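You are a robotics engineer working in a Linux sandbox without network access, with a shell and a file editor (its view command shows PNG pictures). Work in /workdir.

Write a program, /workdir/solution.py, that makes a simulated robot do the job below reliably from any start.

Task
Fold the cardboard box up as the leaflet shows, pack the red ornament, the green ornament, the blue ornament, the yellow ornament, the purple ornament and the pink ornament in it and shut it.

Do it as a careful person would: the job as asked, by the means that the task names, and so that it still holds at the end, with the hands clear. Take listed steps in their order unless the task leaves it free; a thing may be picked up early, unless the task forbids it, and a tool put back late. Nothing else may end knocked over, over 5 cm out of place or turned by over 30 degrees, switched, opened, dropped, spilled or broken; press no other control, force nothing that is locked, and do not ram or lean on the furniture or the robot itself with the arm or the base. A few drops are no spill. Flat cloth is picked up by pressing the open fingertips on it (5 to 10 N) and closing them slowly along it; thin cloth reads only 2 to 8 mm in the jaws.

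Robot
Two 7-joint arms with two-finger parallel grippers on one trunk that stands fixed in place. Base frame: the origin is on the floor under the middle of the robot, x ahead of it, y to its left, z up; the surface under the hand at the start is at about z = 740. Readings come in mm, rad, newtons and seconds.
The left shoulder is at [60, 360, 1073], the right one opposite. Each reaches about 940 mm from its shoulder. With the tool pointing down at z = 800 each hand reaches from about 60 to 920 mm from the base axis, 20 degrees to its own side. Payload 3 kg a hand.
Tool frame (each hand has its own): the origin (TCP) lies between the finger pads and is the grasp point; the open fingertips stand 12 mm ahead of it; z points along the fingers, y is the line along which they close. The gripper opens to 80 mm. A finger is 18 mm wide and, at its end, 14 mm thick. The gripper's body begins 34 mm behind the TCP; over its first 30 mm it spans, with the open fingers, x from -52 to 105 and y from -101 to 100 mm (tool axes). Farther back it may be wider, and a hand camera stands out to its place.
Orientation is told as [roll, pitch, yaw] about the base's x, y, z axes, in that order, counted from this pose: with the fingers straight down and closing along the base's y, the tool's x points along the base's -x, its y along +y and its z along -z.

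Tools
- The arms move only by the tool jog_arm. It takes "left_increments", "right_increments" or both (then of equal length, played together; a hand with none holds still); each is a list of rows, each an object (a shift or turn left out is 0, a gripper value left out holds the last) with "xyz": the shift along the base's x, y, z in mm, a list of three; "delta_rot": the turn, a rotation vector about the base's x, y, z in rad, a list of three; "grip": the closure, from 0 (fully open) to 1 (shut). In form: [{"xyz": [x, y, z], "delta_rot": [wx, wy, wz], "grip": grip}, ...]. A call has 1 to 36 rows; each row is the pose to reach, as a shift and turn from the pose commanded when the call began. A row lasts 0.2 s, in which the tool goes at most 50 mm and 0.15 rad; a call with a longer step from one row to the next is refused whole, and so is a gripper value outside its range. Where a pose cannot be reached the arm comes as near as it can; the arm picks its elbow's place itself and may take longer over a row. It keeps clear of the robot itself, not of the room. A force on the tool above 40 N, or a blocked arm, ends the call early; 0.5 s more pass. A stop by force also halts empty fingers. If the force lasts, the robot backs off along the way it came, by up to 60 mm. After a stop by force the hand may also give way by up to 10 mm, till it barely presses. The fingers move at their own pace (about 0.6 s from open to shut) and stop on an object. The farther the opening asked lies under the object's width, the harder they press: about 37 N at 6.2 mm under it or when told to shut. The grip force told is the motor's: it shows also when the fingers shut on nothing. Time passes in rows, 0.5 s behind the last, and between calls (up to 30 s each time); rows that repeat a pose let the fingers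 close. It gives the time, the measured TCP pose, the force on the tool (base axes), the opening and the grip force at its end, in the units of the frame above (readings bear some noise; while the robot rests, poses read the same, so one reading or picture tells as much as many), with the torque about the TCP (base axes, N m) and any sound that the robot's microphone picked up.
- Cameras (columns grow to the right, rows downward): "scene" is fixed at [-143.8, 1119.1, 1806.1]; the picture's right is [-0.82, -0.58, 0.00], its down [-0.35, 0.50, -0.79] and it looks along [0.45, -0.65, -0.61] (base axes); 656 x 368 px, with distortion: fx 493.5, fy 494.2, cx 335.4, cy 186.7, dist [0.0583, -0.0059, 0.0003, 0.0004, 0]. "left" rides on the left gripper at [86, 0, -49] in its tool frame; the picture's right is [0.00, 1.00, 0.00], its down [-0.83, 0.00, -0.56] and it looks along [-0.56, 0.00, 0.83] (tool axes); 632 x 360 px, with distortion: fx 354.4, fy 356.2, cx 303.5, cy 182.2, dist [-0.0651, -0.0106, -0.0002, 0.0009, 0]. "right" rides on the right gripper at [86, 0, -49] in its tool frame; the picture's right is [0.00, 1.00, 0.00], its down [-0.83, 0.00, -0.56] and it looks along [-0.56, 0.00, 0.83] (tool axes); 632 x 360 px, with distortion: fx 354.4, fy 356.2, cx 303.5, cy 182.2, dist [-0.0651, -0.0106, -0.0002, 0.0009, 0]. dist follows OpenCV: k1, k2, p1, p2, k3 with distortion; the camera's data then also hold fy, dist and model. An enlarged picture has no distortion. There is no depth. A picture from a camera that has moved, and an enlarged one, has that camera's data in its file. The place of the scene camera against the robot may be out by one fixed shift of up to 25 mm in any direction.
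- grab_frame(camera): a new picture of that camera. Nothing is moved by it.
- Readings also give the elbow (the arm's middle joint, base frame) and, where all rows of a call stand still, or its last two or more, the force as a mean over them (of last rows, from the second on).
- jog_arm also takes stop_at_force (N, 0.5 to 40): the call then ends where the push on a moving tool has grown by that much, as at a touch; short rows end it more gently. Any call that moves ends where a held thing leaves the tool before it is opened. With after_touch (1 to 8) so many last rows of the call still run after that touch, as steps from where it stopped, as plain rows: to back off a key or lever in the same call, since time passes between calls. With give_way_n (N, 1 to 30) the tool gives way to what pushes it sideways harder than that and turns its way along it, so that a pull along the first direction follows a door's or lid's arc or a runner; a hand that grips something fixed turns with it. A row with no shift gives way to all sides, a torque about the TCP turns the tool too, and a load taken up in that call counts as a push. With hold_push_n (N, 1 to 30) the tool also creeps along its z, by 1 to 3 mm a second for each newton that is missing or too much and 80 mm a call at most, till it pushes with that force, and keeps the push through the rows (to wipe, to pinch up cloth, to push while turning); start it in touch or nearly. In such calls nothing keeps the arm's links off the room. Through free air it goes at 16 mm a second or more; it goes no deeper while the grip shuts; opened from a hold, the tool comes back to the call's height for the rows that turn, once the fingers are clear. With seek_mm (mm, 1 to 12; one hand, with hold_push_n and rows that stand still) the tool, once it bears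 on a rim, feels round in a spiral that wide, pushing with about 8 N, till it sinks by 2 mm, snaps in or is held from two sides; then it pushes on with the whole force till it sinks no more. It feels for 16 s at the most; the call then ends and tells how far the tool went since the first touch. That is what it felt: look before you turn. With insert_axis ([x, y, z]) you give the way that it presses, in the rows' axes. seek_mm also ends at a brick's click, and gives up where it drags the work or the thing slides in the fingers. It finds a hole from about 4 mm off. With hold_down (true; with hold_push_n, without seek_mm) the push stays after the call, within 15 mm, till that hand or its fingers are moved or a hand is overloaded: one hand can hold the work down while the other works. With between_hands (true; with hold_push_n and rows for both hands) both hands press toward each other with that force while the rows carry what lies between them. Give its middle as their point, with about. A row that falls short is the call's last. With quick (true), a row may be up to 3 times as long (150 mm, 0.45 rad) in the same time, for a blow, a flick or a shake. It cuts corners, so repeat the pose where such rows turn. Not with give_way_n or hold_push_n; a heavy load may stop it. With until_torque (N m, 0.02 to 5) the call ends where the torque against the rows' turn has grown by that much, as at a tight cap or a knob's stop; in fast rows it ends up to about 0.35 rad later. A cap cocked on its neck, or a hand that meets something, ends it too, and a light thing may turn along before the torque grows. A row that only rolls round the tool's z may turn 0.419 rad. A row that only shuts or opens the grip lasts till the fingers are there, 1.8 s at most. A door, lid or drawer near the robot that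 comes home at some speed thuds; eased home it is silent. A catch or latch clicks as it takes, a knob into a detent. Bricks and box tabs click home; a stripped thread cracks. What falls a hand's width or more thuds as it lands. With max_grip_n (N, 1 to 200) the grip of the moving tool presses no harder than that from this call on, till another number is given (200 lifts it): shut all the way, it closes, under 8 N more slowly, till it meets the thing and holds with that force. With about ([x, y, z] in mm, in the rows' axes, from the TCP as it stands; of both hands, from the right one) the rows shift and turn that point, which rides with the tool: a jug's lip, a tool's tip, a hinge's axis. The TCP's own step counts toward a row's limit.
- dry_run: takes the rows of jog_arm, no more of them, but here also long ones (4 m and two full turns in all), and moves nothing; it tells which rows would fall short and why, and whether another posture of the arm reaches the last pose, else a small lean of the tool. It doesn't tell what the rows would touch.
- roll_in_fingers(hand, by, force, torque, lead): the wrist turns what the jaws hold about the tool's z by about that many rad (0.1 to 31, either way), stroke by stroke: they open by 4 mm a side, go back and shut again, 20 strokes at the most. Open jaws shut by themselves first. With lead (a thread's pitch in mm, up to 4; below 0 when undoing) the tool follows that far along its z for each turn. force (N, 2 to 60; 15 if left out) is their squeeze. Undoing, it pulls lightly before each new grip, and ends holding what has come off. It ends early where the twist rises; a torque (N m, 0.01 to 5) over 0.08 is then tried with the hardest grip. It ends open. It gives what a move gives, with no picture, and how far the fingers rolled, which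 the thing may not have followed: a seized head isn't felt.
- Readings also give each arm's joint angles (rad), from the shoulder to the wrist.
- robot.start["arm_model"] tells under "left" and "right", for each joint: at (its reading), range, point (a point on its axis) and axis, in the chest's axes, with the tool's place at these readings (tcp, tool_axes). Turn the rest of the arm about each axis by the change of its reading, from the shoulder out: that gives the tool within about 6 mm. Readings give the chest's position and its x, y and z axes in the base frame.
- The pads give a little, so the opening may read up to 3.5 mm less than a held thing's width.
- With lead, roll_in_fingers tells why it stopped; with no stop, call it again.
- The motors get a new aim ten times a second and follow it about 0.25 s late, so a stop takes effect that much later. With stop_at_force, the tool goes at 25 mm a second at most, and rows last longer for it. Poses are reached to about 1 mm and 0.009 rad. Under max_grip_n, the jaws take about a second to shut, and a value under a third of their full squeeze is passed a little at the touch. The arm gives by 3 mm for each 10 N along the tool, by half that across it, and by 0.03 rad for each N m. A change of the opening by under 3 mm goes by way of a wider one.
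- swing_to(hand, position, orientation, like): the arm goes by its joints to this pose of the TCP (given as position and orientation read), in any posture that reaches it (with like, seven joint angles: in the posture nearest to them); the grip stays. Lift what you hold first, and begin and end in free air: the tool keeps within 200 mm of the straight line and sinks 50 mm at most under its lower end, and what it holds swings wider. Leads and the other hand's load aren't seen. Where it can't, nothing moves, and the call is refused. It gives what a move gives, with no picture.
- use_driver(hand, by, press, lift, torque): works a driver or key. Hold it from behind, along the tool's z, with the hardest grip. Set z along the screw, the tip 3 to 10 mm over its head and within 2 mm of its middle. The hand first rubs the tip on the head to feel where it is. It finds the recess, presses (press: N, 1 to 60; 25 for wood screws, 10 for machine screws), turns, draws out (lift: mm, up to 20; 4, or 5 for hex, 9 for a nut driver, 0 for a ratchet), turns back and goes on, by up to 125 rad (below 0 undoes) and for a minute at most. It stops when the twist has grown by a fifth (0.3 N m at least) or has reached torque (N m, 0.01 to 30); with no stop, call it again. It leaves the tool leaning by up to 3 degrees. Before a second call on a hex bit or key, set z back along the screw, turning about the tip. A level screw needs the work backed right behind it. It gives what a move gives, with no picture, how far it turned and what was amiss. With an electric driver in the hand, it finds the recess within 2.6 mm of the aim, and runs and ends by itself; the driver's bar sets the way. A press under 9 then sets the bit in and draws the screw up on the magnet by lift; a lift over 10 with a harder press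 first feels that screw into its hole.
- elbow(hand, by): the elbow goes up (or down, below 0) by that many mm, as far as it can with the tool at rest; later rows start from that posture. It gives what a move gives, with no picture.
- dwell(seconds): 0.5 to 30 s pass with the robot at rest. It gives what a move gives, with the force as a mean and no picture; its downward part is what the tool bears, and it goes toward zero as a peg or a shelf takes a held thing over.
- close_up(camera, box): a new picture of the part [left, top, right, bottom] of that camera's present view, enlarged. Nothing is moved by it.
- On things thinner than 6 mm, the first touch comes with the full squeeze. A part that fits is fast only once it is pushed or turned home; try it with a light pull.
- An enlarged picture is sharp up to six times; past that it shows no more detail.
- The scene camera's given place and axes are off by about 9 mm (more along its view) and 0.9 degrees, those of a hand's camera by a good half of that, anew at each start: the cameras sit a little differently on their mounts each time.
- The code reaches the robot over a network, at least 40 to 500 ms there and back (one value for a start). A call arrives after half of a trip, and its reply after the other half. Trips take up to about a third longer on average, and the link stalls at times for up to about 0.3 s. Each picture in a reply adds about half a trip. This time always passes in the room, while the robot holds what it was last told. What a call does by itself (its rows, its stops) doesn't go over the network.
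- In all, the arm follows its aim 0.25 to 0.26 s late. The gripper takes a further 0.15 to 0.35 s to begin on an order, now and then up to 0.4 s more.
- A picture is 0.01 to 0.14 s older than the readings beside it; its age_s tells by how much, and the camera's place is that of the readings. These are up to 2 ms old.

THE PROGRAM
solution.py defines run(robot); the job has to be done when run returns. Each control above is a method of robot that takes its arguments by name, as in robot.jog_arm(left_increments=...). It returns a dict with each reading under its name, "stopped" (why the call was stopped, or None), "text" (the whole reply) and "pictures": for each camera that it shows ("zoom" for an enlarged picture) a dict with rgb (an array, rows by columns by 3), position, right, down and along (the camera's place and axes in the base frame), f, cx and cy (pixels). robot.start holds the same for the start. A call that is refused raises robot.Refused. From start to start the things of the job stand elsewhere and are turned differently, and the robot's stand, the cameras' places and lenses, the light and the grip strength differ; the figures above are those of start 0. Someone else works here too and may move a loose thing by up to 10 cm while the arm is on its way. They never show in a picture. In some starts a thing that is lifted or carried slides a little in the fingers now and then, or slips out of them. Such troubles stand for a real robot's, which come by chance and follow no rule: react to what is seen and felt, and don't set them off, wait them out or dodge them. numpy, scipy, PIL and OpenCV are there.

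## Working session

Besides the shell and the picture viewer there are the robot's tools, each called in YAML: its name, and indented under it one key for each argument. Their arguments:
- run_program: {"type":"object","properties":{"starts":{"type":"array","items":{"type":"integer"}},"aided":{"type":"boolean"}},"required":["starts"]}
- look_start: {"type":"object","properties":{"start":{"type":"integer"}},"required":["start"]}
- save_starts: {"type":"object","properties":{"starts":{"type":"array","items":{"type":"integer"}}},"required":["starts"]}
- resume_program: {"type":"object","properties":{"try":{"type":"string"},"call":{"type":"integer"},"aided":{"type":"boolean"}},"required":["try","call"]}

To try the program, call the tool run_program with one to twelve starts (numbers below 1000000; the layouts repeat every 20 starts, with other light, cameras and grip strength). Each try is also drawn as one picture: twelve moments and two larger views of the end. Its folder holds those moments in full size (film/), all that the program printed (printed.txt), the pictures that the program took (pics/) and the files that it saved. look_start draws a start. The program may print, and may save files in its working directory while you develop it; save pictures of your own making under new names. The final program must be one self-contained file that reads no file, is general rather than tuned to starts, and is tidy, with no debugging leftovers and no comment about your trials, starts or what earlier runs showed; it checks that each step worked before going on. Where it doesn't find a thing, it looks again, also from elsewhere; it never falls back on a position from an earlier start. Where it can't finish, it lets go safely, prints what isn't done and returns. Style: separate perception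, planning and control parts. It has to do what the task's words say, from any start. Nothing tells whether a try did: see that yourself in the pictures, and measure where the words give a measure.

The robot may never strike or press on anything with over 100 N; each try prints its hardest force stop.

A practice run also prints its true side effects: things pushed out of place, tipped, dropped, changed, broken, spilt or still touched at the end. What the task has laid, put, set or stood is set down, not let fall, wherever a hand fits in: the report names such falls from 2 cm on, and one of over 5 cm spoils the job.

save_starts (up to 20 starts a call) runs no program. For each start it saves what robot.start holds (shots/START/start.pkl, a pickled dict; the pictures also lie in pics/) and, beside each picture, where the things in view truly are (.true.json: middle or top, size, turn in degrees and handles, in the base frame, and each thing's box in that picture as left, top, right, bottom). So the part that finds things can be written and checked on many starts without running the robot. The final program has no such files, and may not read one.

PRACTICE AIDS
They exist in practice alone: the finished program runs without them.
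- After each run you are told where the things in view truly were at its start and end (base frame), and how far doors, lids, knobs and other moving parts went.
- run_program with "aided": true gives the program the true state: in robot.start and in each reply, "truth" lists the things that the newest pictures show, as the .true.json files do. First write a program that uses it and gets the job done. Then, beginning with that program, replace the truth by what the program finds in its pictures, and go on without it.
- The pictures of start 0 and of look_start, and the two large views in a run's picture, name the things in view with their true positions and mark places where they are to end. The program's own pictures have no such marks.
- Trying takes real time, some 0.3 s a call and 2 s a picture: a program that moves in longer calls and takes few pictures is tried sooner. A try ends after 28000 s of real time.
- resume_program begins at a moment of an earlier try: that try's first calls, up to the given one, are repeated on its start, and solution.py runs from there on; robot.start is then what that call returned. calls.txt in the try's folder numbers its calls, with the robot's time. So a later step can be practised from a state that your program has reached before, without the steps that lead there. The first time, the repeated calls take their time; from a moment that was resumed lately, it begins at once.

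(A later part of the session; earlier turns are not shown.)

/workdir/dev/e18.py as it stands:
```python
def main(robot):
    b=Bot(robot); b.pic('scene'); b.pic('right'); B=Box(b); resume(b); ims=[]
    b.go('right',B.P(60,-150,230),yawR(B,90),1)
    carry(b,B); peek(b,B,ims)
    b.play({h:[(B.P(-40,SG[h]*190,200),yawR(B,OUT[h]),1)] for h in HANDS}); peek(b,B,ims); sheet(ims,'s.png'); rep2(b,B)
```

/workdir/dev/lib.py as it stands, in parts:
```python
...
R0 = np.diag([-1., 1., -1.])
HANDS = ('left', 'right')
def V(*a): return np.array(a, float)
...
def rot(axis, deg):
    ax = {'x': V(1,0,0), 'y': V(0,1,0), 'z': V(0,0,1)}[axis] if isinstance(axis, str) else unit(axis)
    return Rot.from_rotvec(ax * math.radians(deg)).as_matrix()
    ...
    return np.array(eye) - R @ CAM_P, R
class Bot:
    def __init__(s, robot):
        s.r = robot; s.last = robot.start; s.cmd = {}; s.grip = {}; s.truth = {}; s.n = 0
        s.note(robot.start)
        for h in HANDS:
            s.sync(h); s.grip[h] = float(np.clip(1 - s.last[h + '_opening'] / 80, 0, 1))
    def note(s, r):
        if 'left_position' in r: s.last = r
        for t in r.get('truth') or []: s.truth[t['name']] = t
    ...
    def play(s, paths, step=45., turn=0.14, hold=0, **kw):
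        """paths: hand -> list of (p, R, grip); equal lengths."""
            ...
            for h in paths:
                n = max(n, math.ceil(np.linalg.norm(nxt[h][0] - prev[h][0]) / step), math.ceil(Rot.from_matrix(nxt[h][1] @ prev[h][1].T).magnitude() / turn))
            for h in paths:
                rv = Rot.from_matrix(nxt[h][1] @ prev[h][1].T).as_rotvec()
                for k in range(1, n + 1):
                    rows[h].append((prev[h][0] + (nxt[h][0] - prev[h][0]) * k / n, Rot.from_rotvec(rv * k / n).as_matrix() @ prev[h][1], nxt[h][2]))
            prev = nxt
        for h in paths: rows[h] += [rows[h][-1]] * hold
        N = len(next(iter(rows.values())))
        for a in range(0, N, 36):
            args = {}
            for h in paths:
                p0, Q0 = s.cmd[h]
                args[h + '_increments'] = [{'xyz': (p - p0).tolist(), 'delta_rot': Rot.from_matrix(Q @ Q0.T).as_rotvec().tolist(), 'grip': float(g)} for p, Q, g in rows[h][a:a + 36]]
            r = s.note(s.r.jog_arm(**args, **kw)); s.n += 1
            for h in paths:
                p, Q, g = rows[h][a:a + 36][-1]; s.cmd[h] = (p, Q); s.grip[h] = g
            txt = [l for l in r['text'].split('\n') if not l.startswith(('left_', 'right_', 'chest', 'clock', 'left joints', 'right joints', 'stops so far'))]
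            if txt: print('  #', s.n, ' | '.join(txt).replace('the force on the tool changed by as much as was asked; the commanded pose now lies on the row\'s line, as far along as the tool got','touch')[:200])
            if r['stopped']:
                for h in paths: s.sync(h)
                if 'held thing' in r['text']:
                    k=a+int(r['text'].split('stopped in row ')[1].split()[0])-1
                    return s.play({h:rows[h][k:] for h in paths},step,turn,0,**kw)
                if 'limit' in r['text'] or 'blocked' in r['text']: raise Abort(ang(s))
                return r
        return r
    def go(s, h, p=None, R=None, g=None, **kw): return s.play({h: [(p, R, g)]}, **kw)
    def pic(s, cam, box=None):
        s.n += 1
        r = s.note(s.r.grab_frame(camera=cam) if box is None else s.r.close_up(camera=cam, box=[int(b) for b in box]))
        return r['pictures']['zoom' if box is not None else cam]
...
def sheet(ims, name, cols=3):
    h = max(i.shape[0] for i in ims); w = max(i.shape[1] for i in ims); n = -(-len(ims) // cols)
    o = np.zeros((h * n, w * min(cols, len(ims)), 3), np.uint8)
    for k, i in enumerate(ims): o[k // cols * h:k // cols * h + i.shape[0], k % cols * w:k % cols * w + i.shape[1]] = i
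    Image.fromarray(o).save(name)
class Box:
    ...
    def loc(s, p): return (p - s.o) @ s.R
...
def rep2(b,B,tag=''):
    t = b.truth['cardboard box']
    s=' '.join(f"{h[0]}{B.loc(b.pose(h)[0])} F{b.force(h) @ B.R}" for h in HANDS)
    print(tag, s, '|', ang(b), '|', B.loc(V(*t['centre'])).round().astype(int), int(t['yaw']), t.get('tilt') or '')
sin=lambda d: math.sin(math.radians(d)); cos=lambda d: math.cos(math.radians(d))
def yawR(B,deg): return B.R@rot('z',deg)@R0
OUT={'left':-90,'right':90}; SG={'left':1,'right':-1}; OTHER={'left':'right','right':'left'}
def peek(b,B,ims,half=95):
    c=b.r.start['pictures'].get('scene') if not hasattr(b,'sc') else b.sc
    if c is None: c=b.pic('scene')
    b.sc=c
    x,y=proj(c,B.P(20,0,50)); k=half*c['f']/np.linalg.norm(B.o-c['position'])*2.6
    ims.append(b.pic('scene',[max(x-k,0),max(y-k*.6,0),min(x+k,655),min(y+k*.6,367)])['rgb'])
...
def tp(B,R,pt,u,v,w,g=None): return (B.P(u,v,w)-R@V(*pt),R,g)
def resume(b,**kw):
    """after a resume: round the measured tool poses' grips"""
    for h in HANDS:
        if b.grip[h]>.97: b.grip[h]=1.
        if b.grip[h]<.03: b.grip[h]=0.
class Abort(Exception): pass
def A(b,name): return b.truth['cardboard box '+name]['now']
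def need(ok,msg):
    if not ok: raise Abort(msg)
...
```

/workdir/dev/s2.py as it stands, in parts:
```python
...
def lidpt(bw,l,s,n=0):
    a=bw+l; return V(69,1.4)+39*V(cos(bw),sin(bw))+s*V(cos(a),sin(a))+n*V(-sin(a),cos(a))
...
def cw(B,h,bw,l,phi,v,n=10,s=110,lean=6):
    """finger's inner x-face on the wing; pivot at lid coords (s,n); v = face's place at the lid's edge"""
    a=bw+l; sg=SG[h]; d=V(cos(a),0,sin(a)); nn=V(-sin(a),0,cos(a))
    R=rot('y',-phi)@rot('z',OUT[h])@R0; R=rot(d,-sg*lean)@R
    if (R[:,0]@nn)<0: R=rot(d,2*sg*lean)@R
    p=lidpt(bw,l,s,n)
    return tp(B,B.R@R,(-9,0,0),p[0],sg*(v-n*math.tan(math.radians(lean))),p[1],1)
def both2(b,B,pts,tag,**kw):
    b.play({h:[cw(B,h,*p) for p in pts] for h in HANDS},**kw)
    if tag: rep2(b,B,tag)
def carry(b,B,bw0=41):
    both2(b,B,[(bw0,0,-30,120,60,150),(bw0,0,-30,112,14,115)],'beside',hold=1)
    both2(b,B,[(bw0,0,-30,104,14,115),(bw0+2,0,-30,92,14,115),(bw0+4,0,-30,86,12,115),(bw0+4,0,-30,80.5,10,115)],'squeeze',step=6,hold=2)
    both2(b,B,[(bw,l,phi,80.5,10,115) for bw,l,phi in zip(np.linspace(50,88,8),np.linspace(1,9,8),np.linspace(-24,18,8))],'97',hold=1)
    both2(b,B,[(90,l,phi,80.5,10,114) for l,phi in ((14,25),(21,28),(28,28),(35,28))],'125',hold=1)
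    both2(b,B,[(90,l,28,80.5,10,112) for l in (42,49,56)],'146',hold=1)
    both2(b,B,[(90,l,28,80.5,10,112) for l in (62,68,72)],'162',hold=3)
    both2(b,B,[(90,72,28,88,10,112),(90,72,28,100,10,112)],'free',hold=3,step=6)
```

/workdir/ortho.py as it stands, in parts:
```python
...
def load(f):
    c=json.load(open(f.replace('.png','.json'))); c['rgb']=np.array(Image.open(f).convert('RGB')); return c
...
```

View /workdir/m.png

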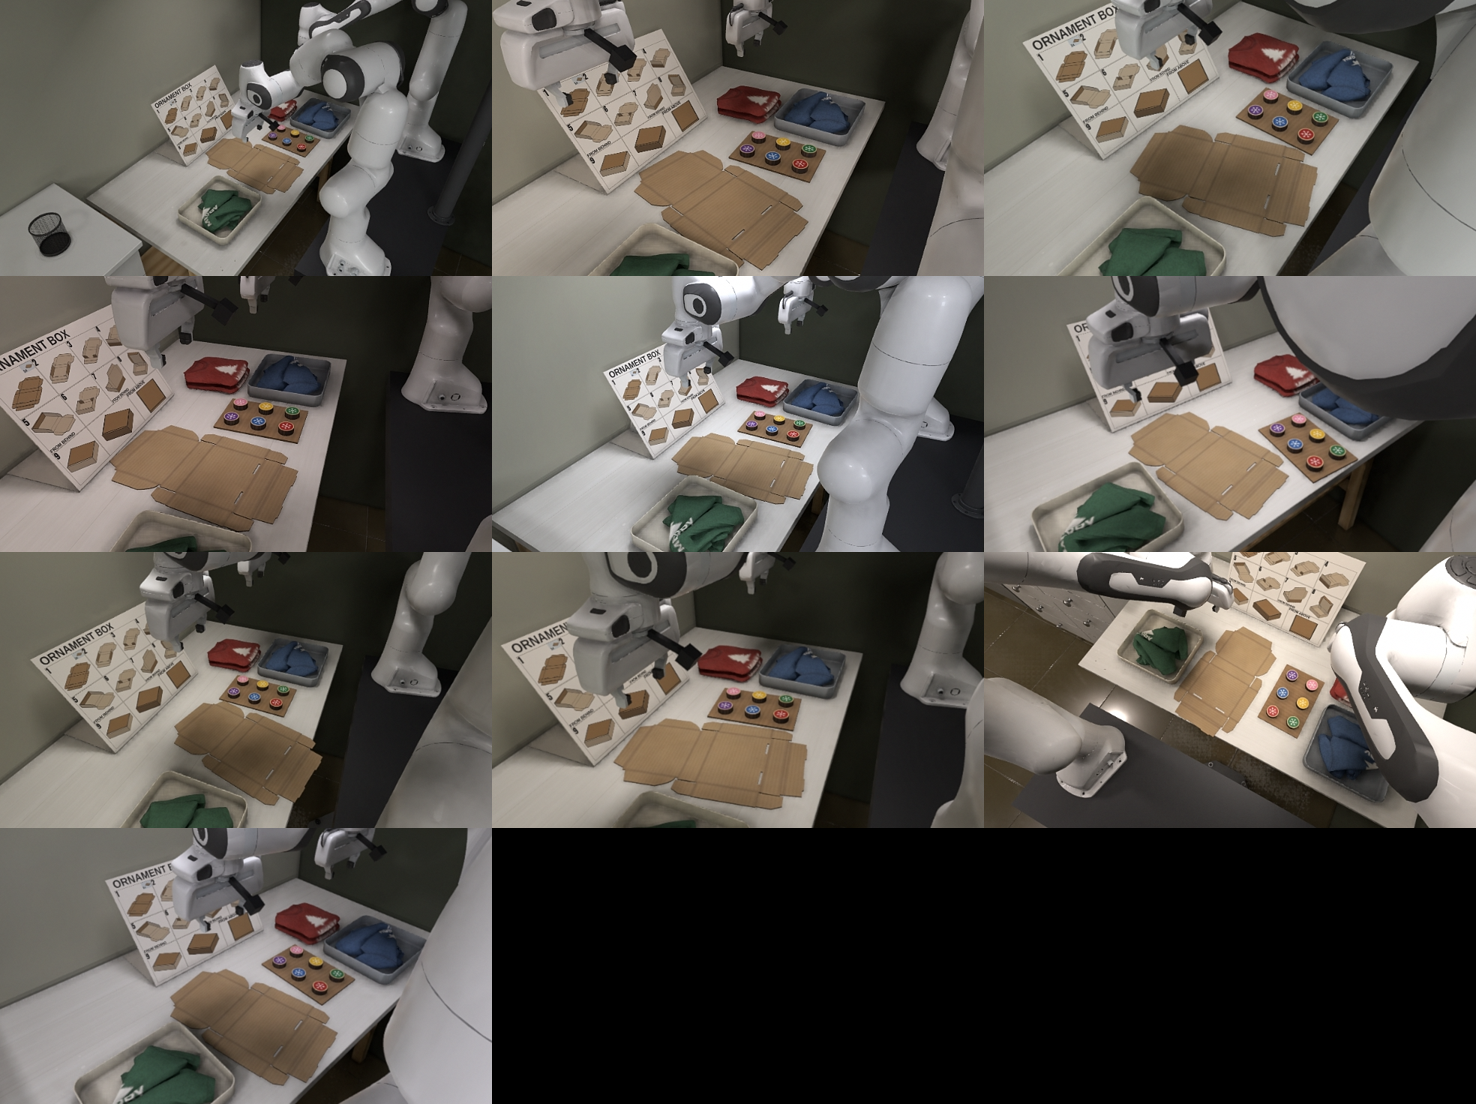

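```bash
cd /workdir
python3 - <<'E'
s=open('dev/lib.py').read()
s=s.replace("""            if r['stopped']:
""","""            if 'out of reach' in r['text']: raise Abort('reach')
            if r['stopped']:
""")
s=s.replace("""        N = len(next(iter(rows.values())))
""","""        N = len(next(iter(rows.values())))
        sl = {h[0]: round(min(slack(h, p, Q) for p, Q, g in rows[h])) for h in rows}
        if min(sl.values()) < 25: print('slack', sl)
""")
s=s.replace("class Bot:","""def slack(h,p,R):
    d=p-R[:,2]*210-V(60,360 if h=='left' else -360,1073); a=d@R[:,2]
    return 719-math.hypot(np.linalg.norm(d-a*R[:,2])-88,a)
class Bot:""")
open('dev/lib.py','w').write(s)
s=open('dev/s2.py').read()
s=s[:s.index('def carry')]
s+='''def carry(b,B,bw0=41):
    both2(b,B,[(bw0,0,-5,135,50,120),(bw0,0,-20,116,17,117)],'beside',hold=1)
    both2(b,B,[(bw0,0,-20,106,17,117),(bw0+2,0,-20,92,16,117),(bw0+4,0,-20,86,15,117),(bw0+4,0,-20,80.5,14,117)],'squeeze',step=6,hold=2)
    both2(b,B,[(bw,l,phi,80.5,14,117) for bw,l,phi in zip(np.linspace(50,88,8),np.linspace(1,9,8),np.linspace(-14,32,8))],'97',hold=1)
    both2(b,B,[(90,l,phi,80.5,13,116) for l,phi in ((14,38),(21,40),(28,40),(35,38))],'125',hold=1)
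    both2(b,B,[(90,l,phi,80.5,12,115) for l,phi in ((42,35),(49,32),(56,30))],'146',hold=1)
    both2(b,B,[(90,l,28,80.5,11,114) for l in (62,68,72)],'162',hold=3)
    both2(b,B,[(90,72,28,88,11,114),(90,72,28,100,11,114)],'free',hold=3,step=6)
'''
open('dev/s2.py','w').write(s)
E
./mk dev/st.py dev/s2.py dev/e18.py
python3 - <<'E'
import pickle,numpy as np
s=pickle.load(open('/workdir/shots/0/start.pkl','rb')); m=s['arm_model']['right']
print(m)
exec(open('/workdir/solution.py').read())
class BB(Box):
    def __init__(s): s.o=V(507,127,740); s.R=rot('z',1)
B=BB()
for p in [(41,0,-30,120,60,150),(41,0,-30,112,14,115),(41,0,-5,135,50,120),(41,0,-20,116,17,117),(45,0,-20,80.5,14,117)]:
    P,R,_=cw(B,'right',*p); print(p,B.loc(P),slack('right',P,R), R.round(2).tolist())
E
```

```text
{'at': [0.08727, -0.02566, 0.02007, 2.26456, 0.00052, 0.90286, 0.10716], 'range': [[-2.86234, 2.86234], [-1.72788, 1.72788], [-2.86234, 2.86234], [0.10472, 3.03687], [-2.86234, 2.86234], [-0.57596, 3.12414], [-3.64774, 2.07694]], 'point': [[60.0, -360.0, 0.0], [60.0, -360.0, 0.0], [51.9, -360.7, 315.9], [133.9, -351.9, 318.0], [484.5, -314.3, 144.9], [484.5, -314.3, 144.9], [572.0, -304.9, 37.9]], 'axis': [[0.0, 0.0, 1.0], [-0.0871, 0.9962, 0.0], [-0.0256, -0.0022, 0.9997], [-0.107, 0.9943, -0.0005], [0.7806, 0.0837, -0.6194], [-0.1066, 0.9943, 0.0], [0.0, 0.0, -1.0]], 'slides': [False, False, False, False, False, False, False], 'tcp': [572.0, -304.9, -62.1], 'tool_axes': [[-1.0, 0.0004, 0.0], [0.0004, 1.0, 0.0], [0.0, 0.0, -1.0]]}
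(41, 0, -30, 120, 60, 150) [ 171.7 -122.6  171.4] -23.157825654857675 [[-0.05, -0.86, -0.5], [-1.0, 0.08, -0.04], [0.08, 0.5, -0.86]]
(41, 0, -30, 112, 14, 115) [ 175.4 -119.5  113.7] -25.508626201968127 [[-0.05, -0.86, -0.5], [-1.0, 0.08, -0.04], [0.08, 0.5, -0.86]]
(41, 0, -5, 135, 50, 120) [ 155.6 -138.7  144.2] 82.405928868523 [[-0.05, -0.99, -0.09], [-1.0, 0.06, -0.07], [0.08, 0.08, -0.99]]
(41, 0, -20, 116, 17, 117) [ 175.  -123.2  117.3] 9.568409082002972 [[-0.05, -0.94, -0.34], [-1.0, 0.08, -0.06], [0.08, 0.34, -0.94]]
(45, 0, -20, 80.5, 14, 117) [168.7 -88.  122.3] -1.037989430869743 [[-0.06, -0.94, -0.34], [-1.0, 0.08, -0.05], [0.07, 0.34, -0.94]]
```

```bash
cd /workdir; sed -i 's/(bw0,0,-20,/(bw0,0,-14,/g; s/(bw0+2,0,-20,/(bw0+2,0,-14,/; s/(bw0+4,0,-20,/(bw0+4,0,-14,/g; s/np.linspace(-14,32,8)/np.linspace(-8,36,8)/; s/R\[:,2\]\*210/R[:,2]*207/' dev/s2.py dev/lib.py; ./mk dev/st.py dev/s2.py dev/e18.py
```

```text
(no output)
```

resume_program:
  try: "048_start0"
  call: 182
  aided: true

```text
start 0: the program ran to its end; ended at 349 s after 14 calls; force stops 0; side effects: none; picture: runs/050_start0/film.png
truly, at the start (base frame, mm): cardboard box middle [513.0, 139.0, 741.0], turned -89.0 degrees; red ornament middle [434.0, -52.0, 754.0], turned -90.0 degrees; cardboard box inside top [515.0, 139.0, 743.0], turned -89.0 degrees; green ornament middle [434.0, -128.0, 754.0], turned -73.0 degrees; blue ornament middle [510.0, -52.0, 754.0], turned -56.0 degrees; yellow ornament middle [510.0, -128.0, 754.0], turned -39.0 degrees; purple ornament middle [586.0, -52.0, 754.0], turned -22.0 degrees; pink ornament middle [586.0, -128.0, 754.0], turned -5.0 degrees; cardboard box left side middle [512.0, 245.0, 741.0], turned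 to 0.0 degrees (shut 90.0, open 0.0); cardboard box left front ear middle [422.0, 244.0, 741.0], turned to 0.0 degrees (shut 90.0, open 0.0); cardboard box left back ear middle [600.0, 246.0, 741.0], turned to 0.0 degrees (shut 90.0, open 0.0); blue t-shirt middle [477.0, -310.0, 766.0]; cardboard box front wall middle [424.0, 138.0, 741.0], turned to -0.0 degrees (shut 90.0, open 0.0); cardboard box back wall middle [602.0, 140.0, 741.0], turned to -0.0 degrees (shut 90.0, open 0.0); cardboard box wall top middle [402.0, 138.0, 741.0], turned to -0.0 degrees (shut 90.0, open 0.0); folded red t-shirt middle [713.0, -272.0, 770.0], turned -89.0 degrees
truly, at the end (base frame, mm): cardboard box middle [477.0, 106.0, 741.0], turned -82.0 degrees; red ornament middle [508.0, 116.0, 751.0], turned -83.0 degrees; cardboard box inside top [478.0, 107.0, 743.0], turned -82.0 degrees; green ornament middle [516.0, 64.0, 751.0], turned -66.0 degrees; blue ornament middle [454.0, 107.0, 751.0], turned -45.0 degrees; yellow ornament middle [510.0, -128.0, 754.0], turned -39.0 degrees; purple ornament middle [498.0, 158.0, 751.0], turned -13.0 degrees; pink ornament middle [469.0, 67.0, 751.0], turned 5.0 degrees; cardboard box right side middle [489.0, 21.0, 761.0], turned to 90.1 degrees (shut 90.0, open 0.0); drying board middle [510.0, -90.0, 743.0], turned -90.0 degrees; cardboard box left lid wing middle [603.0, 216.0, 820.0], turned to 52.2 degrees (shut 90.0, open 0.0); cardboard box left side middle [464.0, 192.0, 761.0], turned to 89.9 degrees (shut 90.0, open 0.0); green t-shirt middle [501.0, 434.0, 766.0]; cardboard box right lid wing middle [628.0, 38.0, 821.0], turned to 57.8 degrees (shut 90.0, open 0.0); cardboard box right back ear middle [547.0, 51.0, 761.0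], turned to 98.8 degrees (shut 90.0, open 0.0); cream tray middle [510.0, 435.0, 760.0], turned -90.0 degrees
truly, parts that move: cardboard box left side turns from 90 (shut) to 0 (open) degrees: 0 at the start, 0 to 89.9 on the way, 89.9 at the end; cardboard box left front ear turns from 90 (shut) to 0 (open) degrees: 0 at the start, 0 to 0 on the way, 0 at the end; cardboard box left back ear turns from 90 (shut) to 0 (open) degrees: 0 at the start, 0 to 95.5 on the way, 95.4 at the end; cardboard box front wall turns from 90 (shut) to 0 (open) degrees: -0 at the start, -0 to 89.3 on the way, 89.3 at the end; cardboard box back wall turns from 90 (shut) to 0 (open) degrees: -0 at the start, -0 to 41.7 on the way, 41.7 at the end; cardboard box wall top turns from 90 (shut) to 0 (open) degrees: -0 at the start, -0 to 82.5 on the way, 82.5 at the end; cardboard box lid flap turns from 90 (shut) to 0 (open) degrees: 53.6 at the start, 53.5 to 53.6 on the way, 53.5 at the end; cardboard box lid turns from 90 (shut) to 0 (open) degrees: -0.2 at the start, -0.3 to 13.1 on the way, 13.1 at the end
beside l[174.9 122.5 117.1] F[-0.7  0.7  1.1] r[ 173.3 -123.3  117.2] F[ 0.2 -0.6 -0.4] | bw:41 lbe:96 llw:51 lf:54 rbe:99 rlw:51 rs:90 wt?82 | [0 0 1] -89 
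slack {'l': 123, 'r': 22}
squeeze l[168.   89.8 122.5] F[-0.   4.4 -0.8] r[168.  -89.5 122.3] F[ 0.9 -3.5  0.2] | bw:41 lbe:96 llw:95 lf:54 rbe:99 rlw:96 rs:90 wt?82 | [-2 -2  2] -88 
97 l[ 40.   89.2 156.5] F[-0.9  1.8  2.4] r[ 40.4 -88.3 155. ] F[ 0.4 -3.   2.9] | bw?41 lbe:95 llw:88 ls:90 l:8 lf:54 rbe:99 rlw:102 rs:90 wt?82 | [-25 -11   1] -84 
125 l[ -8.8  88.6 127.4] F[0.1 2.3 0.3] r[-11.2 -88.7 127.9] F[-0.9 -3.1  3.3] | bw?41 lbe:95 llw:87 ls:90 l:13 lf:54 rbe:99 rlw:103 rs:90 wt?82 | [-25  -9   1] -83 
146 l[-32.7  88.7  92.2] F[-0.3 -0.3  0.6] r[-34.5 -88.3  93.4] F[-0.3  0.7  0. ] | bw?41 fw:89 iw:96 lbe:95 llw:52 ls:90 l?13 lf?54 rbe:99 rlw?103 rs:90 wt:82 | [-28 -19   1] -82 
162 l[-42.5  87.6  63.7] F[-0.3 -0.3  0.1] r[-44.2 -88.9  63.7] F[-0.2  0.2  0.5] | bw:42 fw:89 iw:96 lbe:95 llw?52 ls:90 l?13 lf?54 rbe:99 rlw?103 rs:90 wt:82 | [-28 -19   1] -82 
free l[-42.4 108.6  63.9] F[ 0.1 -0.3 -0.3] r[ -44.5 -107.4   64.2] F[ 0.4  1.1 -0.6] | bw?42 fw:89 iw:96 lbe:95 llw?52 ls:90 l?13 lf?54 rbe:99 rlw?103 rs:90 wt:82 | [-28 -19   1] -82 
 l[-41.4 189.2 199.8] F[ 0.6 -0.   0.4] r[ -41.4 -190.4  199.8] F[-0.1  0.6  0. ] | bw?42 fw?89 iw?96 lbe?95 llw:52 ls:90 l?13 lf?54 rbe:99 rlw:58 rs:90 wt?82 | [-28 -19   1] -82
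```

```bash
cd /workdir
python3 - <<'E'
s=open('dev/s2.py').read()
s=s[:s.index('def cw(')]
s+='''def Apose(B,bw,l,phi,o,s=108,back=0,up=0,v=43):
    a=bw+l; R=B.R@rot('y',-phi)@rot('z',-150)@R0
    if a<90: p=lidpt(bw,l,128,-1.4)+V(0,-20)
    else: p=lidpt(bw,l,s,-1.4)
    return tp(B,R,(-9,o/2,12),p[0]+back,v,p[1]+up,1-o/80)
def Bpose(B,bw,l,phi,v,s=106,n=20):
    p=lidpt(bw,l,s,n); R=B.R@rot('y',-phi)@rot('z',90)@R0
    return tp(B,R,(-9,-14,12),p[0],-v,p[1],1)
def carry(b,B,bw0=41):
    R=yawR(B,90)
    b.play({'right':[(B.P(-66,-30,110),R,.6),(B.P(-66,-30,55),),(B.P(-66,-30,40),),(B.P(-66,-30,34),)],'left':[Apose(B,bw0,0,0,80,back=15,up=u) for u in (70,30,10,0)]},hold=1); b.go('right',g=1,hold=1)
    b.play({'left':[Apose(B,bw,l,0,80) for bw,l in zip(np.linspace(bw0,82,7),np.linspace(0,7,7))]+[Apose(B,88,8,0,80,107),Apose(B,90,13,0,80,104)]},hold=1); rep2(b,B,'103')
    b.go('right',g=.6,hold=1); rep2(b,B,'let go')
    b.play({'right':[(B.P(-66,-30,60),),(B.P(-100,-60,70),),(B.P(-100,-130,160),None,1),Bpose(B,90,13,0,112)]},hold=1); rep2(b,B,'beside')
    b.play({'left':[Apose(B,90,13+k*1.5,k*2,o,104) for k,o in enumerate((80,70,62,55,49,43))],'right':[Bpose(B,90,13+k*1.5,k*2,v) for k,v in enumerate((112,103,96,90,85,80))]},hold=2); rep2(b,B,'squeeze')
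    for L in (((26,17),(33,24),(40,30)),((47,30),(54,30),(60,28)),((65,24),(70,20),(73,16))):
        b.play({'left':[Apose(B,90,l,phi,43,104) for l,phi in L],'right':[Bpose(B,90,l,phi,80) for l,phi in L]},hold=1); rep2(b,B,90+L[-1][0])
    b.play({'left':[Apose(B,90,73,16,60,104),Apose(B,90,73,16,60,104),Apose(B,90,73,16,60,104,up=40)],'right':[Bpose(B,90,73,16,90),Bpose(B,90,73,16,100),Bpose(B,90,73,16,110)]},step=10,hold=1); rep2(b,B,'free')
'''
open('dev/s2.py','w').write(s)
E
cat > dev/e18.py <<'E'
def main(robot):
    b=Bot(robot); b.pic('scene'); b.pic('right'); B=Box(b); resume(b); ims=[]
    b.go('right',B.P(-66,-60,180),yawR(B,90),.6)
    carry(b,B); peek(b,B,ims)
    b.play({h:[(B.P(-40,SG[h]*190,200),yawR(B,OUT[h]),1)] for h in HANDS}); peek(b,B,ims); sheet(ims,'s.png'); rep2(b,B)
E
./mk dev/st.py dev/s2.py dev/e18.py
```

```text
(no output)
```

resume_program:
  try: "048_start0"
  call: 182
  aided: true

```text
start 0: the program ran to its end; ended at 356 s after 17 calls; force stops 0; side effects: none; picture: runs/051_start0/film.png
truly, at the start (base frame, mm): cardboard box middle [513.0, 139.0, 741.0], turned -89.0 degrees; red ornament middle [434.0, -52.0, 754.0], turned -90.0 degrees; cardboard box inside top [515.0, 139.0, 743.0], turned -89.0 degrees; green ornament middle [434.0, -128.0, 754.0], turned -73.0 degrees; blue ornament middle [510.0, -52.0, 754.0], turned -56.0 degrees; yellow ornament middle [510.0, -128.0, 754.0], turned -39.0 degrees; purple ornament middle [586.0, -52.0, 754.0], turned -22.0 degrees; pink ornament middle [586.0, -128.0, 754.0], turned -5.0 degrees; cardboard box left side middle [512.0, 245.0, 741.0], turned to 0.0 degrees (shut 90.0, open 0.0); cardboard box left front ear middle [422.0, 244.0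, 741.0], turned to 0.0 degrees (shut 90.0, open 0.0); cardboard box left back ear middle [600.0, 246.0, 741.0], turned to 0.0 degrees (shut 90.0, open 0.0); blue t-shirt middle [477.0, -310.0, 766.0]; cardboard box front wall middle [424.0, 138.0, 741.0], turned to -0.0 degrees (shut 90.0, open 0.0); cardboard box back wall middle [602.0, 140.0, 741.0], turned to -0.0 degrees (shut 90.0, open 0.0); cardboard box wall top middle [402.0, 138.0, 741.0], turned to -0.0 degrees (shut 90.0, open 0.0); folded red t-shirt middle [713.0, -272.0, 770.0], turned -89.0 degrees
truly, at the end (base frame, mm): cardboard box middle [504.0, 149.0, 741.0], turned -71.0 degrees; red ornament middle [533.0, 159.0, 751.0], turned -72.0 degrees; cardboard box inside top [506.0, 149.0, 743.0], turned -71.0 degrees; green ornament middle [550.0, 110.0, 751.0], turned -55.0 degrees; blue ornament middle [478.0, 145.0, 751.0], turned -37.0 degrees; yellow ornament middle [510.0, -128.0, 754.0], turned -39.0 degrees; purple ornament middle [515.0, 202.0, 751.0], turned -2.0 degrees; pink ornament middle [503.0, 104.0, 751.0], turned 15.0 degrees; cardboard box left lid wing middle [566.0, 270.0, 837.0], turned to 27.5 degrees (shut 90.0, open 0.0); cardboard box left side middle [476.0, 231.0, 761.0], turned to 88.2 degrees (shut 90.0, open 0.0); cardboard box lid flap middle [615.0, 187.0, 911.0], turned to -5.5 degrees (shut 90.0, open 0.0); drying board middle [510.0, -90.0, 743.0], turned -90.0 degrees; cardboard box left back ear middle [543.0, 231.0, 762.0], turned to 95.3 degrees (shut 90.0, open 0.0); green t-shirt middle [501.0, 434.0, 766.0]; cardboard box lid middle [603.0, 183.0, 833.0], turned to 35.8 degrees (shut 90.0, open 0.0); cardboard box left front ear middle [421.0, 187.0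, 762.0], turned to 89.8 degrees (shut 90.0, open 0.0)
truly, parts that move: cardboard box left side turns from 90 (shut) to 0 (open) degrees: 0 at the start, 0 to 89.9 on the way, 88.2 at the end; cardboard box left front ear turns from 90 (shut) to 0 (open) degrees: 0 at the start, 0 to 89.8 on the way, 89.8 at the end; cardboard box left back ear turns from 90 (shut) to 0 (open) degrees: 0 at the start, 0 to 95.5 on the way, 95.3 at the end; cardboard box front wall turns from 90 (shut) to 0 (open) degrees: -0 at the start, -0 to 89.6 on the way, 89.3 at the end; cardboard box back wall turns from 90 (shut) to 0 (open) degrees: -0 at the start, -0 to 41.4 on the way, 41.4 at the end; cardboard box wall top turns from 90 (shut) to 0 (open) degrees: -0 at the start, -0 to 82.7 on the way, 82.3 at the end; cardboard box lid flap turns from 90 (shut) to 0 (open) degrees: 53.6 at the start, -35.7 to 53.6 on the way, -5.5 at the end; cardboard box lid turns from 90 (shut) to 0 (open) degrees: -0.2 at the start, -0.6 to 74.9 on the way, 35.8 at the end
103 l[ 36.3  81.8 159.2] F[0.2 3.8 9.5] r[-67.5 -30.6  33.2] F[-2.5 -1.6  0.3] | bw?41 fw:90 iw:98 lbe?96 llw:51 ls?90 l:28 lf:-17 rbe:99 rlw?51 rs:90 wt:83 | [-1  0  1] -89 
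let go l[ 36.   81.5 158.4] F[-0.9  3.4  8.8] r[-67.4 -30.5  33.5] F[0.4 0.3 0.7] | bw?41 fw:89 iw:96 lbe?96 llw:51 ls?90 l:31 lf:-18 rbe:99 rlw?51 rs:90 wt:82 | [-1 -1  1] -89 
beside l[ 35.4  80.6 157.1] F[-0.3  0.4  5. ] r[  10.6 -122.4  151.5] F[ 0.1 -1.4  0.1] | bw?41 fw?89 iw?96 lbe:95 llw:51 ls:90 l:36 lf:-21 rbe:99 rlw:50 rs:90 wt?82 | [-1 -2  1] -89 
squeeze l[ 29.   67.4 151. ] F[-0.3  3.3  4.8] r[ -3.7 -90.  141.5] F[-0.6 -5.4  0. ] | bw?41 fw?89 iw?96 lbe:95 llw:52 ls:90 l:41 lf:-28 rbe:99 rlw:51 rs:90 wt?82 | [ 3 -8  2] -89 
130 l[ -5.1  66.9 132.3] F[-0.7  3.   4.7] r[-34.8 -89.2 112.9] F[-0.8 -3.5 -0.7] | bw?41 fw?89 iw:96 lbe?95 llw:53 ls:90 l:50 lf:-19 rbe?99 rlw:51 rs:90 wt:82 | [ 3 -8  2] -90 
150 l[-27.9  68.2 103.3] F[1.2 4.6 4.8] r[-53.2 -90.   79.1] F[-2.  -4.   0.5] | bw?41 fw?89 iw:96 lbe?95 llw:28 ls:88 l:64 lf:-36 rbe?99 rlw:29 rs:90 wt:82 | [13 -5  2] -85 
163 l[-36.3  66.5  83.6] F[0.  2.4 2.7] r[-55.5 -89.3  58.3] F[ 0.6 -2.   0.2] | bw?41 fw:89 iw:96 lbe?95 llw:9 ls:88 l:75 lf:-16 rbe?99 rlw:9 rs?90 wt:82 | [20  1  2] -79 
free l[-40.6  74.5 122.6] F[ 0.5 -0.9  0. ] r[ -56.1 -118.7   59.1] F[-0.6  0.  -1. ] | bw?41 fw:89 iw?96 lbe?95 llw:28 ls:88 l:61 lf:-6 rbe?99 rlw:28 rs:89 wt:82 | [12  3  1] -75 
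 l[-39.9 189.5 201.2] F[-0.  -0.1 -0.1] r[ -41.3 -189.9  201.5] F[ 0.2 -0.1 -0.9] | bw?41 fw?89 iw?96 lbe:95 lfe:90 llw:28 ls:88 l:36 lf:-6 rbe?99 rlw?28 rs?89 wt?82 | [-1 24  1] -71
```

```bash
cd /workdir; python3 - <<'E'
s=open('dev/s2.py').read()
s=s.replace("if a<90: p=lidpt(bw,l,128,-1.4)+V(0,-20)","if a<90: p=lidpt(bw,l,128,-1.4)+V(0,min(31*sin(a+54)-36,-4))")
s=s.replace("Apose(B,88,8,0,80,107),Apose(B,90,13,0,80,104)]","Apose(B,88,8,0,80,109),Apose(B,90,13,0,80,106)]").replace("o,104)","o,106)").replace("43,104)","43,106)").replace("60,104","60,106").replace("s=106,n=20","s=110,n=20")
s=s.replace("rep2(b,B,'103')","rep2(b,B,'103'); need(A(b,'lid flap')>40,'flap')").replace("rep2(b,B,'squeeze')","rep2(b,B,'squeeze'); need(A(b,'left lid wing')>80,'lw')")
open('dev/s2.py','w').write(s)
E
./mk dev/st.py dev/s2.py dev/e18.py
```

```text
(no output)
```

resume_program:
  try: "048_start0"
  call: 182
  aided: true

```text
start 0: the program ran to its end; ended at 346 s after 9 calls; force stops 0; side effects: ornament box lid is still touched; ornament box flap is still touched; picture: runs/052_start0/film.png
truly, at the start (base frame, mm): cardboard box middle [513.0, 139.0, 741.0], turned -89.0 degrees; red ornament middle [434.0, -52.0, 754.0], turned -90.0 degrees; cardboard box inside top [515.0, 139.0, 743.0], turned -89.0 degrees; green ornament middle [434.0, -128.0, 754.0], turned -73.0 degrees; blue ornament middle [510.0, -52.0, 754.0], turned -56.0 degrees; yellow ornament middle [510.0, -128.0, 754.0], turned -39.0 degrees; purple ornament middle [586.0, -52.0, 754.0], turned -22.0 degrees; pink ornament middle [586.0, -128.0, 754.0], turned -5.0 degrees; cardboard box left side middle [512.0, 245.0, 741.0], turned to 0.0 degrees (shut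 90.0, open 0.0); cardboard box left front ear middle [422.0, 244.0, 741.0], turned to 0.0 degrees (shut 90.0, open 0.0); cardboard box left back ear middle [600.0, 246.0, 741.0], turned to 0.0 degrees (shut 90.0, open 0.0); blue t-shirt middle [477.0, -310.0, 766.0]; cardboard box front wall middle [424.0, 138.0, 741.0], turned to -0.0 degrees (shut 90.0, open 0.0); cardboard box back wall middle [602.0, 140.0, 741.0], turned to -0.0 degrees (shut 90.0, open 0.0); cardboard box wall top middle [402.0, 138.0, 741.0], turned to -0.0 degrees (shut 90.0, open 0.0); folded red t-shirt middle [713.0, -272.0, 770.0], turned -89.0 degrees
truly, at the end (base frame, mm): cardboard box middle [433.0, 88.0, 742.0], turned -73.0 degrees; red ornament middle [460.0, 102.0, 751.0], turned -73.0 degrees; cardboard box inside top [434.0, 88.0, 743.0], turned -73.0 degrees; green ornament middle [477.0, 51.0, 751.0], turned -57.0 degrees; blue ornament middle [407.0, 83.0, 751.0], turned -38.0 degrees; yellow ornament middle [510.0, -128.0, 754.0], turned -39.0 degrees; purple ornament middle [443.0, 141.0, 751.0], turned -3.0 degrees; pink ornament middle [429.0, 45.0, 751.0], turned 14.0 degrees; cardboard box left lid wing middle [494.0, 202.0, 845.0], turned to 50.9 degrees (shut 90.0, open 0.0); cardboard box right lid wing middle [546.0, 27.0, 845.0], turned to 50.5 degrees (shut 90.0, open 0.0); cardboard box lid flap middle [539.0, 120.0, 913.0], turned to 54.1 degrees (shut 90.0, open 0.0); cardboard box lid middle [530.0, 117.0, 839.0], turned to 3.9 degrees (shut 90.0, open 0.0); cardboard box right back ear middle [511.0, 44.0, 761.0], turned to 98.7 degrees (shut 90.0, open 0.0); cardboard box right side middle [457.0, 5.0, 761.0], turned to 90.1 degrees (shut 90.0, open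 0.0); cardboard box left back ear middle [475.0, 168.0, 761.0], turned to 95.3 degrees (shut 90.0, open 0.0); cardboard box back wall middle [505.0, 110.0, 760.0], turned to 69.3 degrees (shut 90.0, open 0.0)
truly, parts that move: cardboard box left side turns from 90 (shut) to 0 (open) degrees: 0 at the start, 0 to 89.9 on the way, 89.9 at the end; cardboard box left front ear turns from 90 (shut) to 0 (open) degrees: 0 at the start, 0 to 0 on the way, 0 at the end; cardboard box left back ear turns from 90 (shut) to 0 (open) degrees: 0 at the start, 0 to 95.5 on the way, 95.3 at the end; cardboard box front wall turns from 90 (shut) to 0 (open) degrees: -0 at the start, -0 to 89.5 on the way, 89.3 at the end; cardboard box back wall turns from 90 (shut) to 0 (open) degrees: -0 at the start, -0 to 72.9 on the way, 69.3 at the end; cardboard box wall top turns from 90 (shut) to 0 (open) degrees: -0 at the start, -0 to 82.6 on the way, 82.3 at the end; cardboard box lid flap turns from 90 (shut) to 0 (open) degrees: 53.6 at the start, 53.4 to 54.1 on the way, 54.1 at the end; cardboard box lid turns from 90 (shut) to 0 (open) degrees: -0.2 at the start, -0.2 to 10.7 on the way, 3.9 at the end
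103 l[ 34.6  80.  156.9] F[1.8 1.2 0.3] r[-68.  -30.2  33.6] F[-0.2 -0.4 -0.7] | bw?41 fw:90 iw:98 lbe?96 llw:51 ls?90 l:11 lf:54 rbe:99 rlw?51 rs:90 wt:83 | [-2  0  1] -89 
let go l[ 34.7  79.8 156.8] F[1.2 0.5 0. ] r[-67.1 -29.4  33.3] F[-0.7 -0.2 -0.5] | bw?41 fw:89 iw:97 lbe?96 llw:51 ls:90 l:6 lf:53 rbe?99 rlw?51 rs:90 wt:82 | [-13  -3   1] -86 
beside l[ 34.6  80.7 156.7] F[ 0.2 -0.2  0. ] r[  10.1 -122.1  156.2] F[ 0.6 -0.3  0.3] | bw:73 fw?89 iw?97 lbe:95 llw:51 ls?90 l:4 lf:53 rbe:99 rlw:50 rs:90 wt?82 | [-52 -19   2] -75 
squeeze l[ 27.9  66.4 151.3] F[ 0.5 -0.  -0.4] r[ -5.6 -88.1 145.2] F[ 0.7 -0.   0.2] | bw:69 fw?89 iw?97 lbe:95 llw:51 ls?90 l:4 lf:54 rbe:99 rlw:50 rs:90 wt?82 | [-73 -36   1] -73 
ABORT lw
```

```bash
cd /workdir
python3 - <<'E'
s=open('dev/s2.py').read()
s=s[:s.index('def carry(')]
s+='''def stop_front(B,du=0,w=25): return tp(B,B.R@rot('y',-20)@R0,(-9,0,12),-70.4-du,0,w,0)
def carry(b,B,bw0=41):
    b.play({'right':[stop_front(B,15,w) for w in (110,55,30)]+[stop_front(B,1)],'left':[Apose(B,bw0,0,0,80,back=15,up=u) for u in (70,30,10,0)]},hold=1)
    b.play({'left':[Apose(B,bw,l,0,80) for bw,l in zip(np.linspace(bw0,82,7),np.linspace(0,7,7))]+[Apose(B,88,8,0,80,110),Apose(B,90,13,0,80,109)]},hold=1); rep2(b,B,'103'); need(A(b,'lid flap')>40,'flap')
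    b.play({'left':[Apose(B,90,l,phi,80,s) for l,phi,s in ((19,5,108),(25,10,107),(31,15,106),(37,20,105))]},hold=1); rep2(b,B,'127')
    b.play({'right':[stop_front(B,15)]},hold=2); rep2(b,B,'let go')
    b.play({'right':[stop_front(B,50,70),(B.P(-130,-90,130),yawR(B,45),1),(B.P(-70,-140,140),yawR(B,90),1),Bpose(B,90,37,20,112)]},hold=1); rep2(b,B,'beside')
    b.play({'left':[Apose(B,90,37,20+k*2,o,105) for k,o in enumerate((80,70,62,55,49,43))],'right':[Bpose(B,90,37,20+k*2,v) for k,v in enumerate((112,103,96,90,85,80))]},hold=2); rep2(b,B,'squeeze'); need(A(b,'left lid wing')>80,'lw')
    for L in (((42,30),(47,30)),((54,30),(60,28)),((65,24),(70,20),(73,16))):
        b.play({'left':[Apose(B,90,l,phi,43,106) for l,phi in L],'right':[Bpose(B,90,l,phi,80) for l,phi in L]},hold=1); rep2(b,B,90+L[-1][0])
    b.play({'left':[Apose(B,90,73,16,60,106),Apose(B,90,73,16,60,106),Apose(B,90,73,16,60,106,up=40)],'right':[Bpose(B,90,73,16,90),Bpose(B,90,73,16,100),Bpose(B,90,73,16,110)]},step=10,hold=1); rep2(b,B,'free')
'''
open('dev/s2.py','w').write(s)
E
sed -i "s/b.go('right',B.P(-66,-60,180),yawR(B,90),.6)/b.go('right',B.P(-90,0,180),yawR(B,0),0)/" dev/e18.py
./mk dev/st.py dev/s2.py dev/e18.py
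```

```text
(no output)
```

resume_program:
  try: "048_start0"
  call: 182
  aided: true

```text
start 0: the program ran to its end; ended at 345 s after 9 calls; force stops 0; side effects: ornament box lid is still touched; ornament box right dust is still touched; ornament box left dust is still touched; picture: runs/053_start0/film.png
truly, at the start (base frame, mm): cardboard box middle [513.0, 139.0, 741.0], turned -89.0 degrees; red ornament middle [434.0, -52.0, 754.0], turned -90.0 degrees; cardboard box inside top [515.0, 139.0, 743.0], turned -89.0 degrees; green ornament middle [434.0, -128.0, 754.0], turned -73.0 degrees; blue ornament middle [510.0, -52.0, 754.0], turned -56.0 degrees; yellow ornament middle [510.0, -128.0, 754.0], turned -39.0 degrees; purple ornament middle [586.0, -52.0, 754.0], turned -22.0 degrees; pink ornament middle [586.0, -128.0, 754.0], turned -5.0 degrees; cardboard box left side middle [512.0, 245.0, 741.0], turned to 0.0 degrees (shut 90.0, open 0.0); cardboard box left front ear middle [422.0, 244.0, 741.0], turned to 0.0 degrees (shut 90.0, open 0.0); cardboard box left back ear middle [600.0, 246.0, 741.0], turned to 0.0 degrees (shut 90.0, open 0.0); blue t-shirt middle [477.0, -310.0, 766.0]; cardboard box front wall middle [424.0, 138.0, 741.0], turned to -0.0 degrees (shut 90.0, open 0.0); cardboard box back wall middle [602.0, 140.0, 741.0], turned to -0.0 degrees (shut 90.0, open 0.0); cardboard box wall top middle [402.0, 138.0, 741.0], turned to -0.0 degrees (shut 90.0, open 0.0); folded red t-shirt middle [713.0, -272.0, 770.0], turned -89.0 degrees
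truly, at the end (base frame, mm): cardboard box middle [500.0, 120.0, 744.0], turned -91.0 degrees; red ornament middle [533.0, 125.0, 754.0], turned -90.0 degrees; cardboard box inside top [502.0, 120.0, 746.0], turned -91.0 degrees; green ornament middle [534.0, 70.0, 754.0], turned -74.0 degrees; blue ornament middle [476.0, 124.0, 753.0], turned -56.0 degrees; purple ornament middle [530.0, 167.0, 755.0], turned -22.0 degrees; pink ornament middle [486.0, 81.0, 753.0], turned -4.0 degrees; cardboard box left lid wing middle [523.0, 206.0, 835.0], turned to 70.3 degrees (shut 90.0, open 0.0); cardboard box right lid wing middle [519.0, 34.0, 834.0], turned to 78.3 degrees (shut 90.0, open 0.0); cardboard box lid flap middle [485.0, 119.0, 895.0], turned to 53.4 degrees (shut 90.0, open 0.0); cardboard box lid middle [534.0, 118.0, 840.0], turned to 29.1 degrees (shut 90.0, open 0.0); cardboard box right side middle [498.0, 33.0, 763.0], turned to 90.1 degrees (shut 90.0, open 0.0); cardboard box left side middle [501.0, 206.0, 764.0], turned to 89.9 degrees (shut 90.0, open 0.0); cardboard box wall top middle [433.0, 120.0, 782.0], turned to 82.5 degrees (shut 90.0, open 0.0); cardboard box left back ear middle [564.0, 183.0, 766.0], turned to 95.7 degrees (shut 90.0, open 0.0); cardboard box right back ear middle [561.0, 54.0, 765.0], turned to 98.8 degrees (shut 90.0, open 0.0)
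truly, parts that move: cardboard box left side turns from 90 (shut) to 0 (open) degrees: 0 at the start, 0 to 89.9 on the way, 89.9 at the end; cardboard box left front ear turns from 90 (shut) to 0 (open) degrees: 0 at the start, 0 to 0 on the way, 0 at the end; cardboard box left back ear turns from 90 (shut) to 0 (open) degrees: 0 at the start, 0 to 97.6 on the way, 95.7 at the end; cardboard box front wall turns from 90 (shut) to 0 (open) degrees: -0 at the start, -0 to 89.3 on the way, 89.3 at the end; cardboard box back wall turns from 90 (shut) to 0 (open) degrees: -0 at the start, -0 to 41.4 on the way, 41.4 at the end; cardboard box wall top turns from 90 (shut) to 0 (open) degrees: -0 at the start, -0 to 82.5 on the way, 82.5 at the end; cardboard box lid flap turns from 90 (shut) to 0 (open) degrees: 53.6 at the start, 53.4 to 53.6 on the way, 53.4 at the end; cardboard box lid turns from 90 (shut) to 0 (open) degrees: -0.2 at the start, -0.2 to 34.1 on the way, 29.1 at the end
103 l[ 33.1  82.8 159.9] F[ 0.9 -0.5  0.2] r[-85.7  -0.2  32.4] F[ 0.2 -0.3  0.5] | bw?41 fw:89 iw:96 lbe?96 llw:51 ls:90 l:11 lf:54 rbe?99 rlw?51 rs:90 wt:82 | [-2  0  1] -89 
127 l[ -8.4  82.  133.5] F[ 0.6 -0.6  1.5] r[-85.8  -0.2  32.5] F[-0.3  0.5 -0.4] | bw?41 fw:89 iw:96 lbe?96 llw:51 ls:90 l:34 lf:53 rbe?99 rlw?51 rs:90 wt:82 | [-2  0  1] -88 
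let go l[ -8.5  82.1 133.1] F[ 0.4 -0.6  1.3] r[-98.8   0.4  32.8] F[-0.  -0.2  0.3] | bw?41 fw:89 iw:96 lbe?96 llw:51 ls:90 l:34 lf:53 rbe?99 rlw?51 rs:90 wt:82 | [-2  0  1] -88 
beside l[ -8.4  82.1 133.1] F[ 1.  -0.2  1.4] r[ -31.7 -120.8  122.7] F[-0.6 -0.8 -0.1] | bw?41 fw?89 iw?96 lbe:98 llw:51 ls:90 l:30 lf:53 rbe?99 rlw:50 rs:90 wt:82 | [-8  0  1] -86 
squeeze l[  2.1  69.8 135.3] F[9.3 3.4 3.4] r[-36.  -89.1 117.1] F[-9.7 -3.2 -3.6] | bw?41 fw?89 iw?96 lbe:96 llw:70 ls:90 l:29 lf:53 rbe?99 rlw:78 rs:90 wt:82 | [-5 -5  4] -91 2
ABORT lw
```

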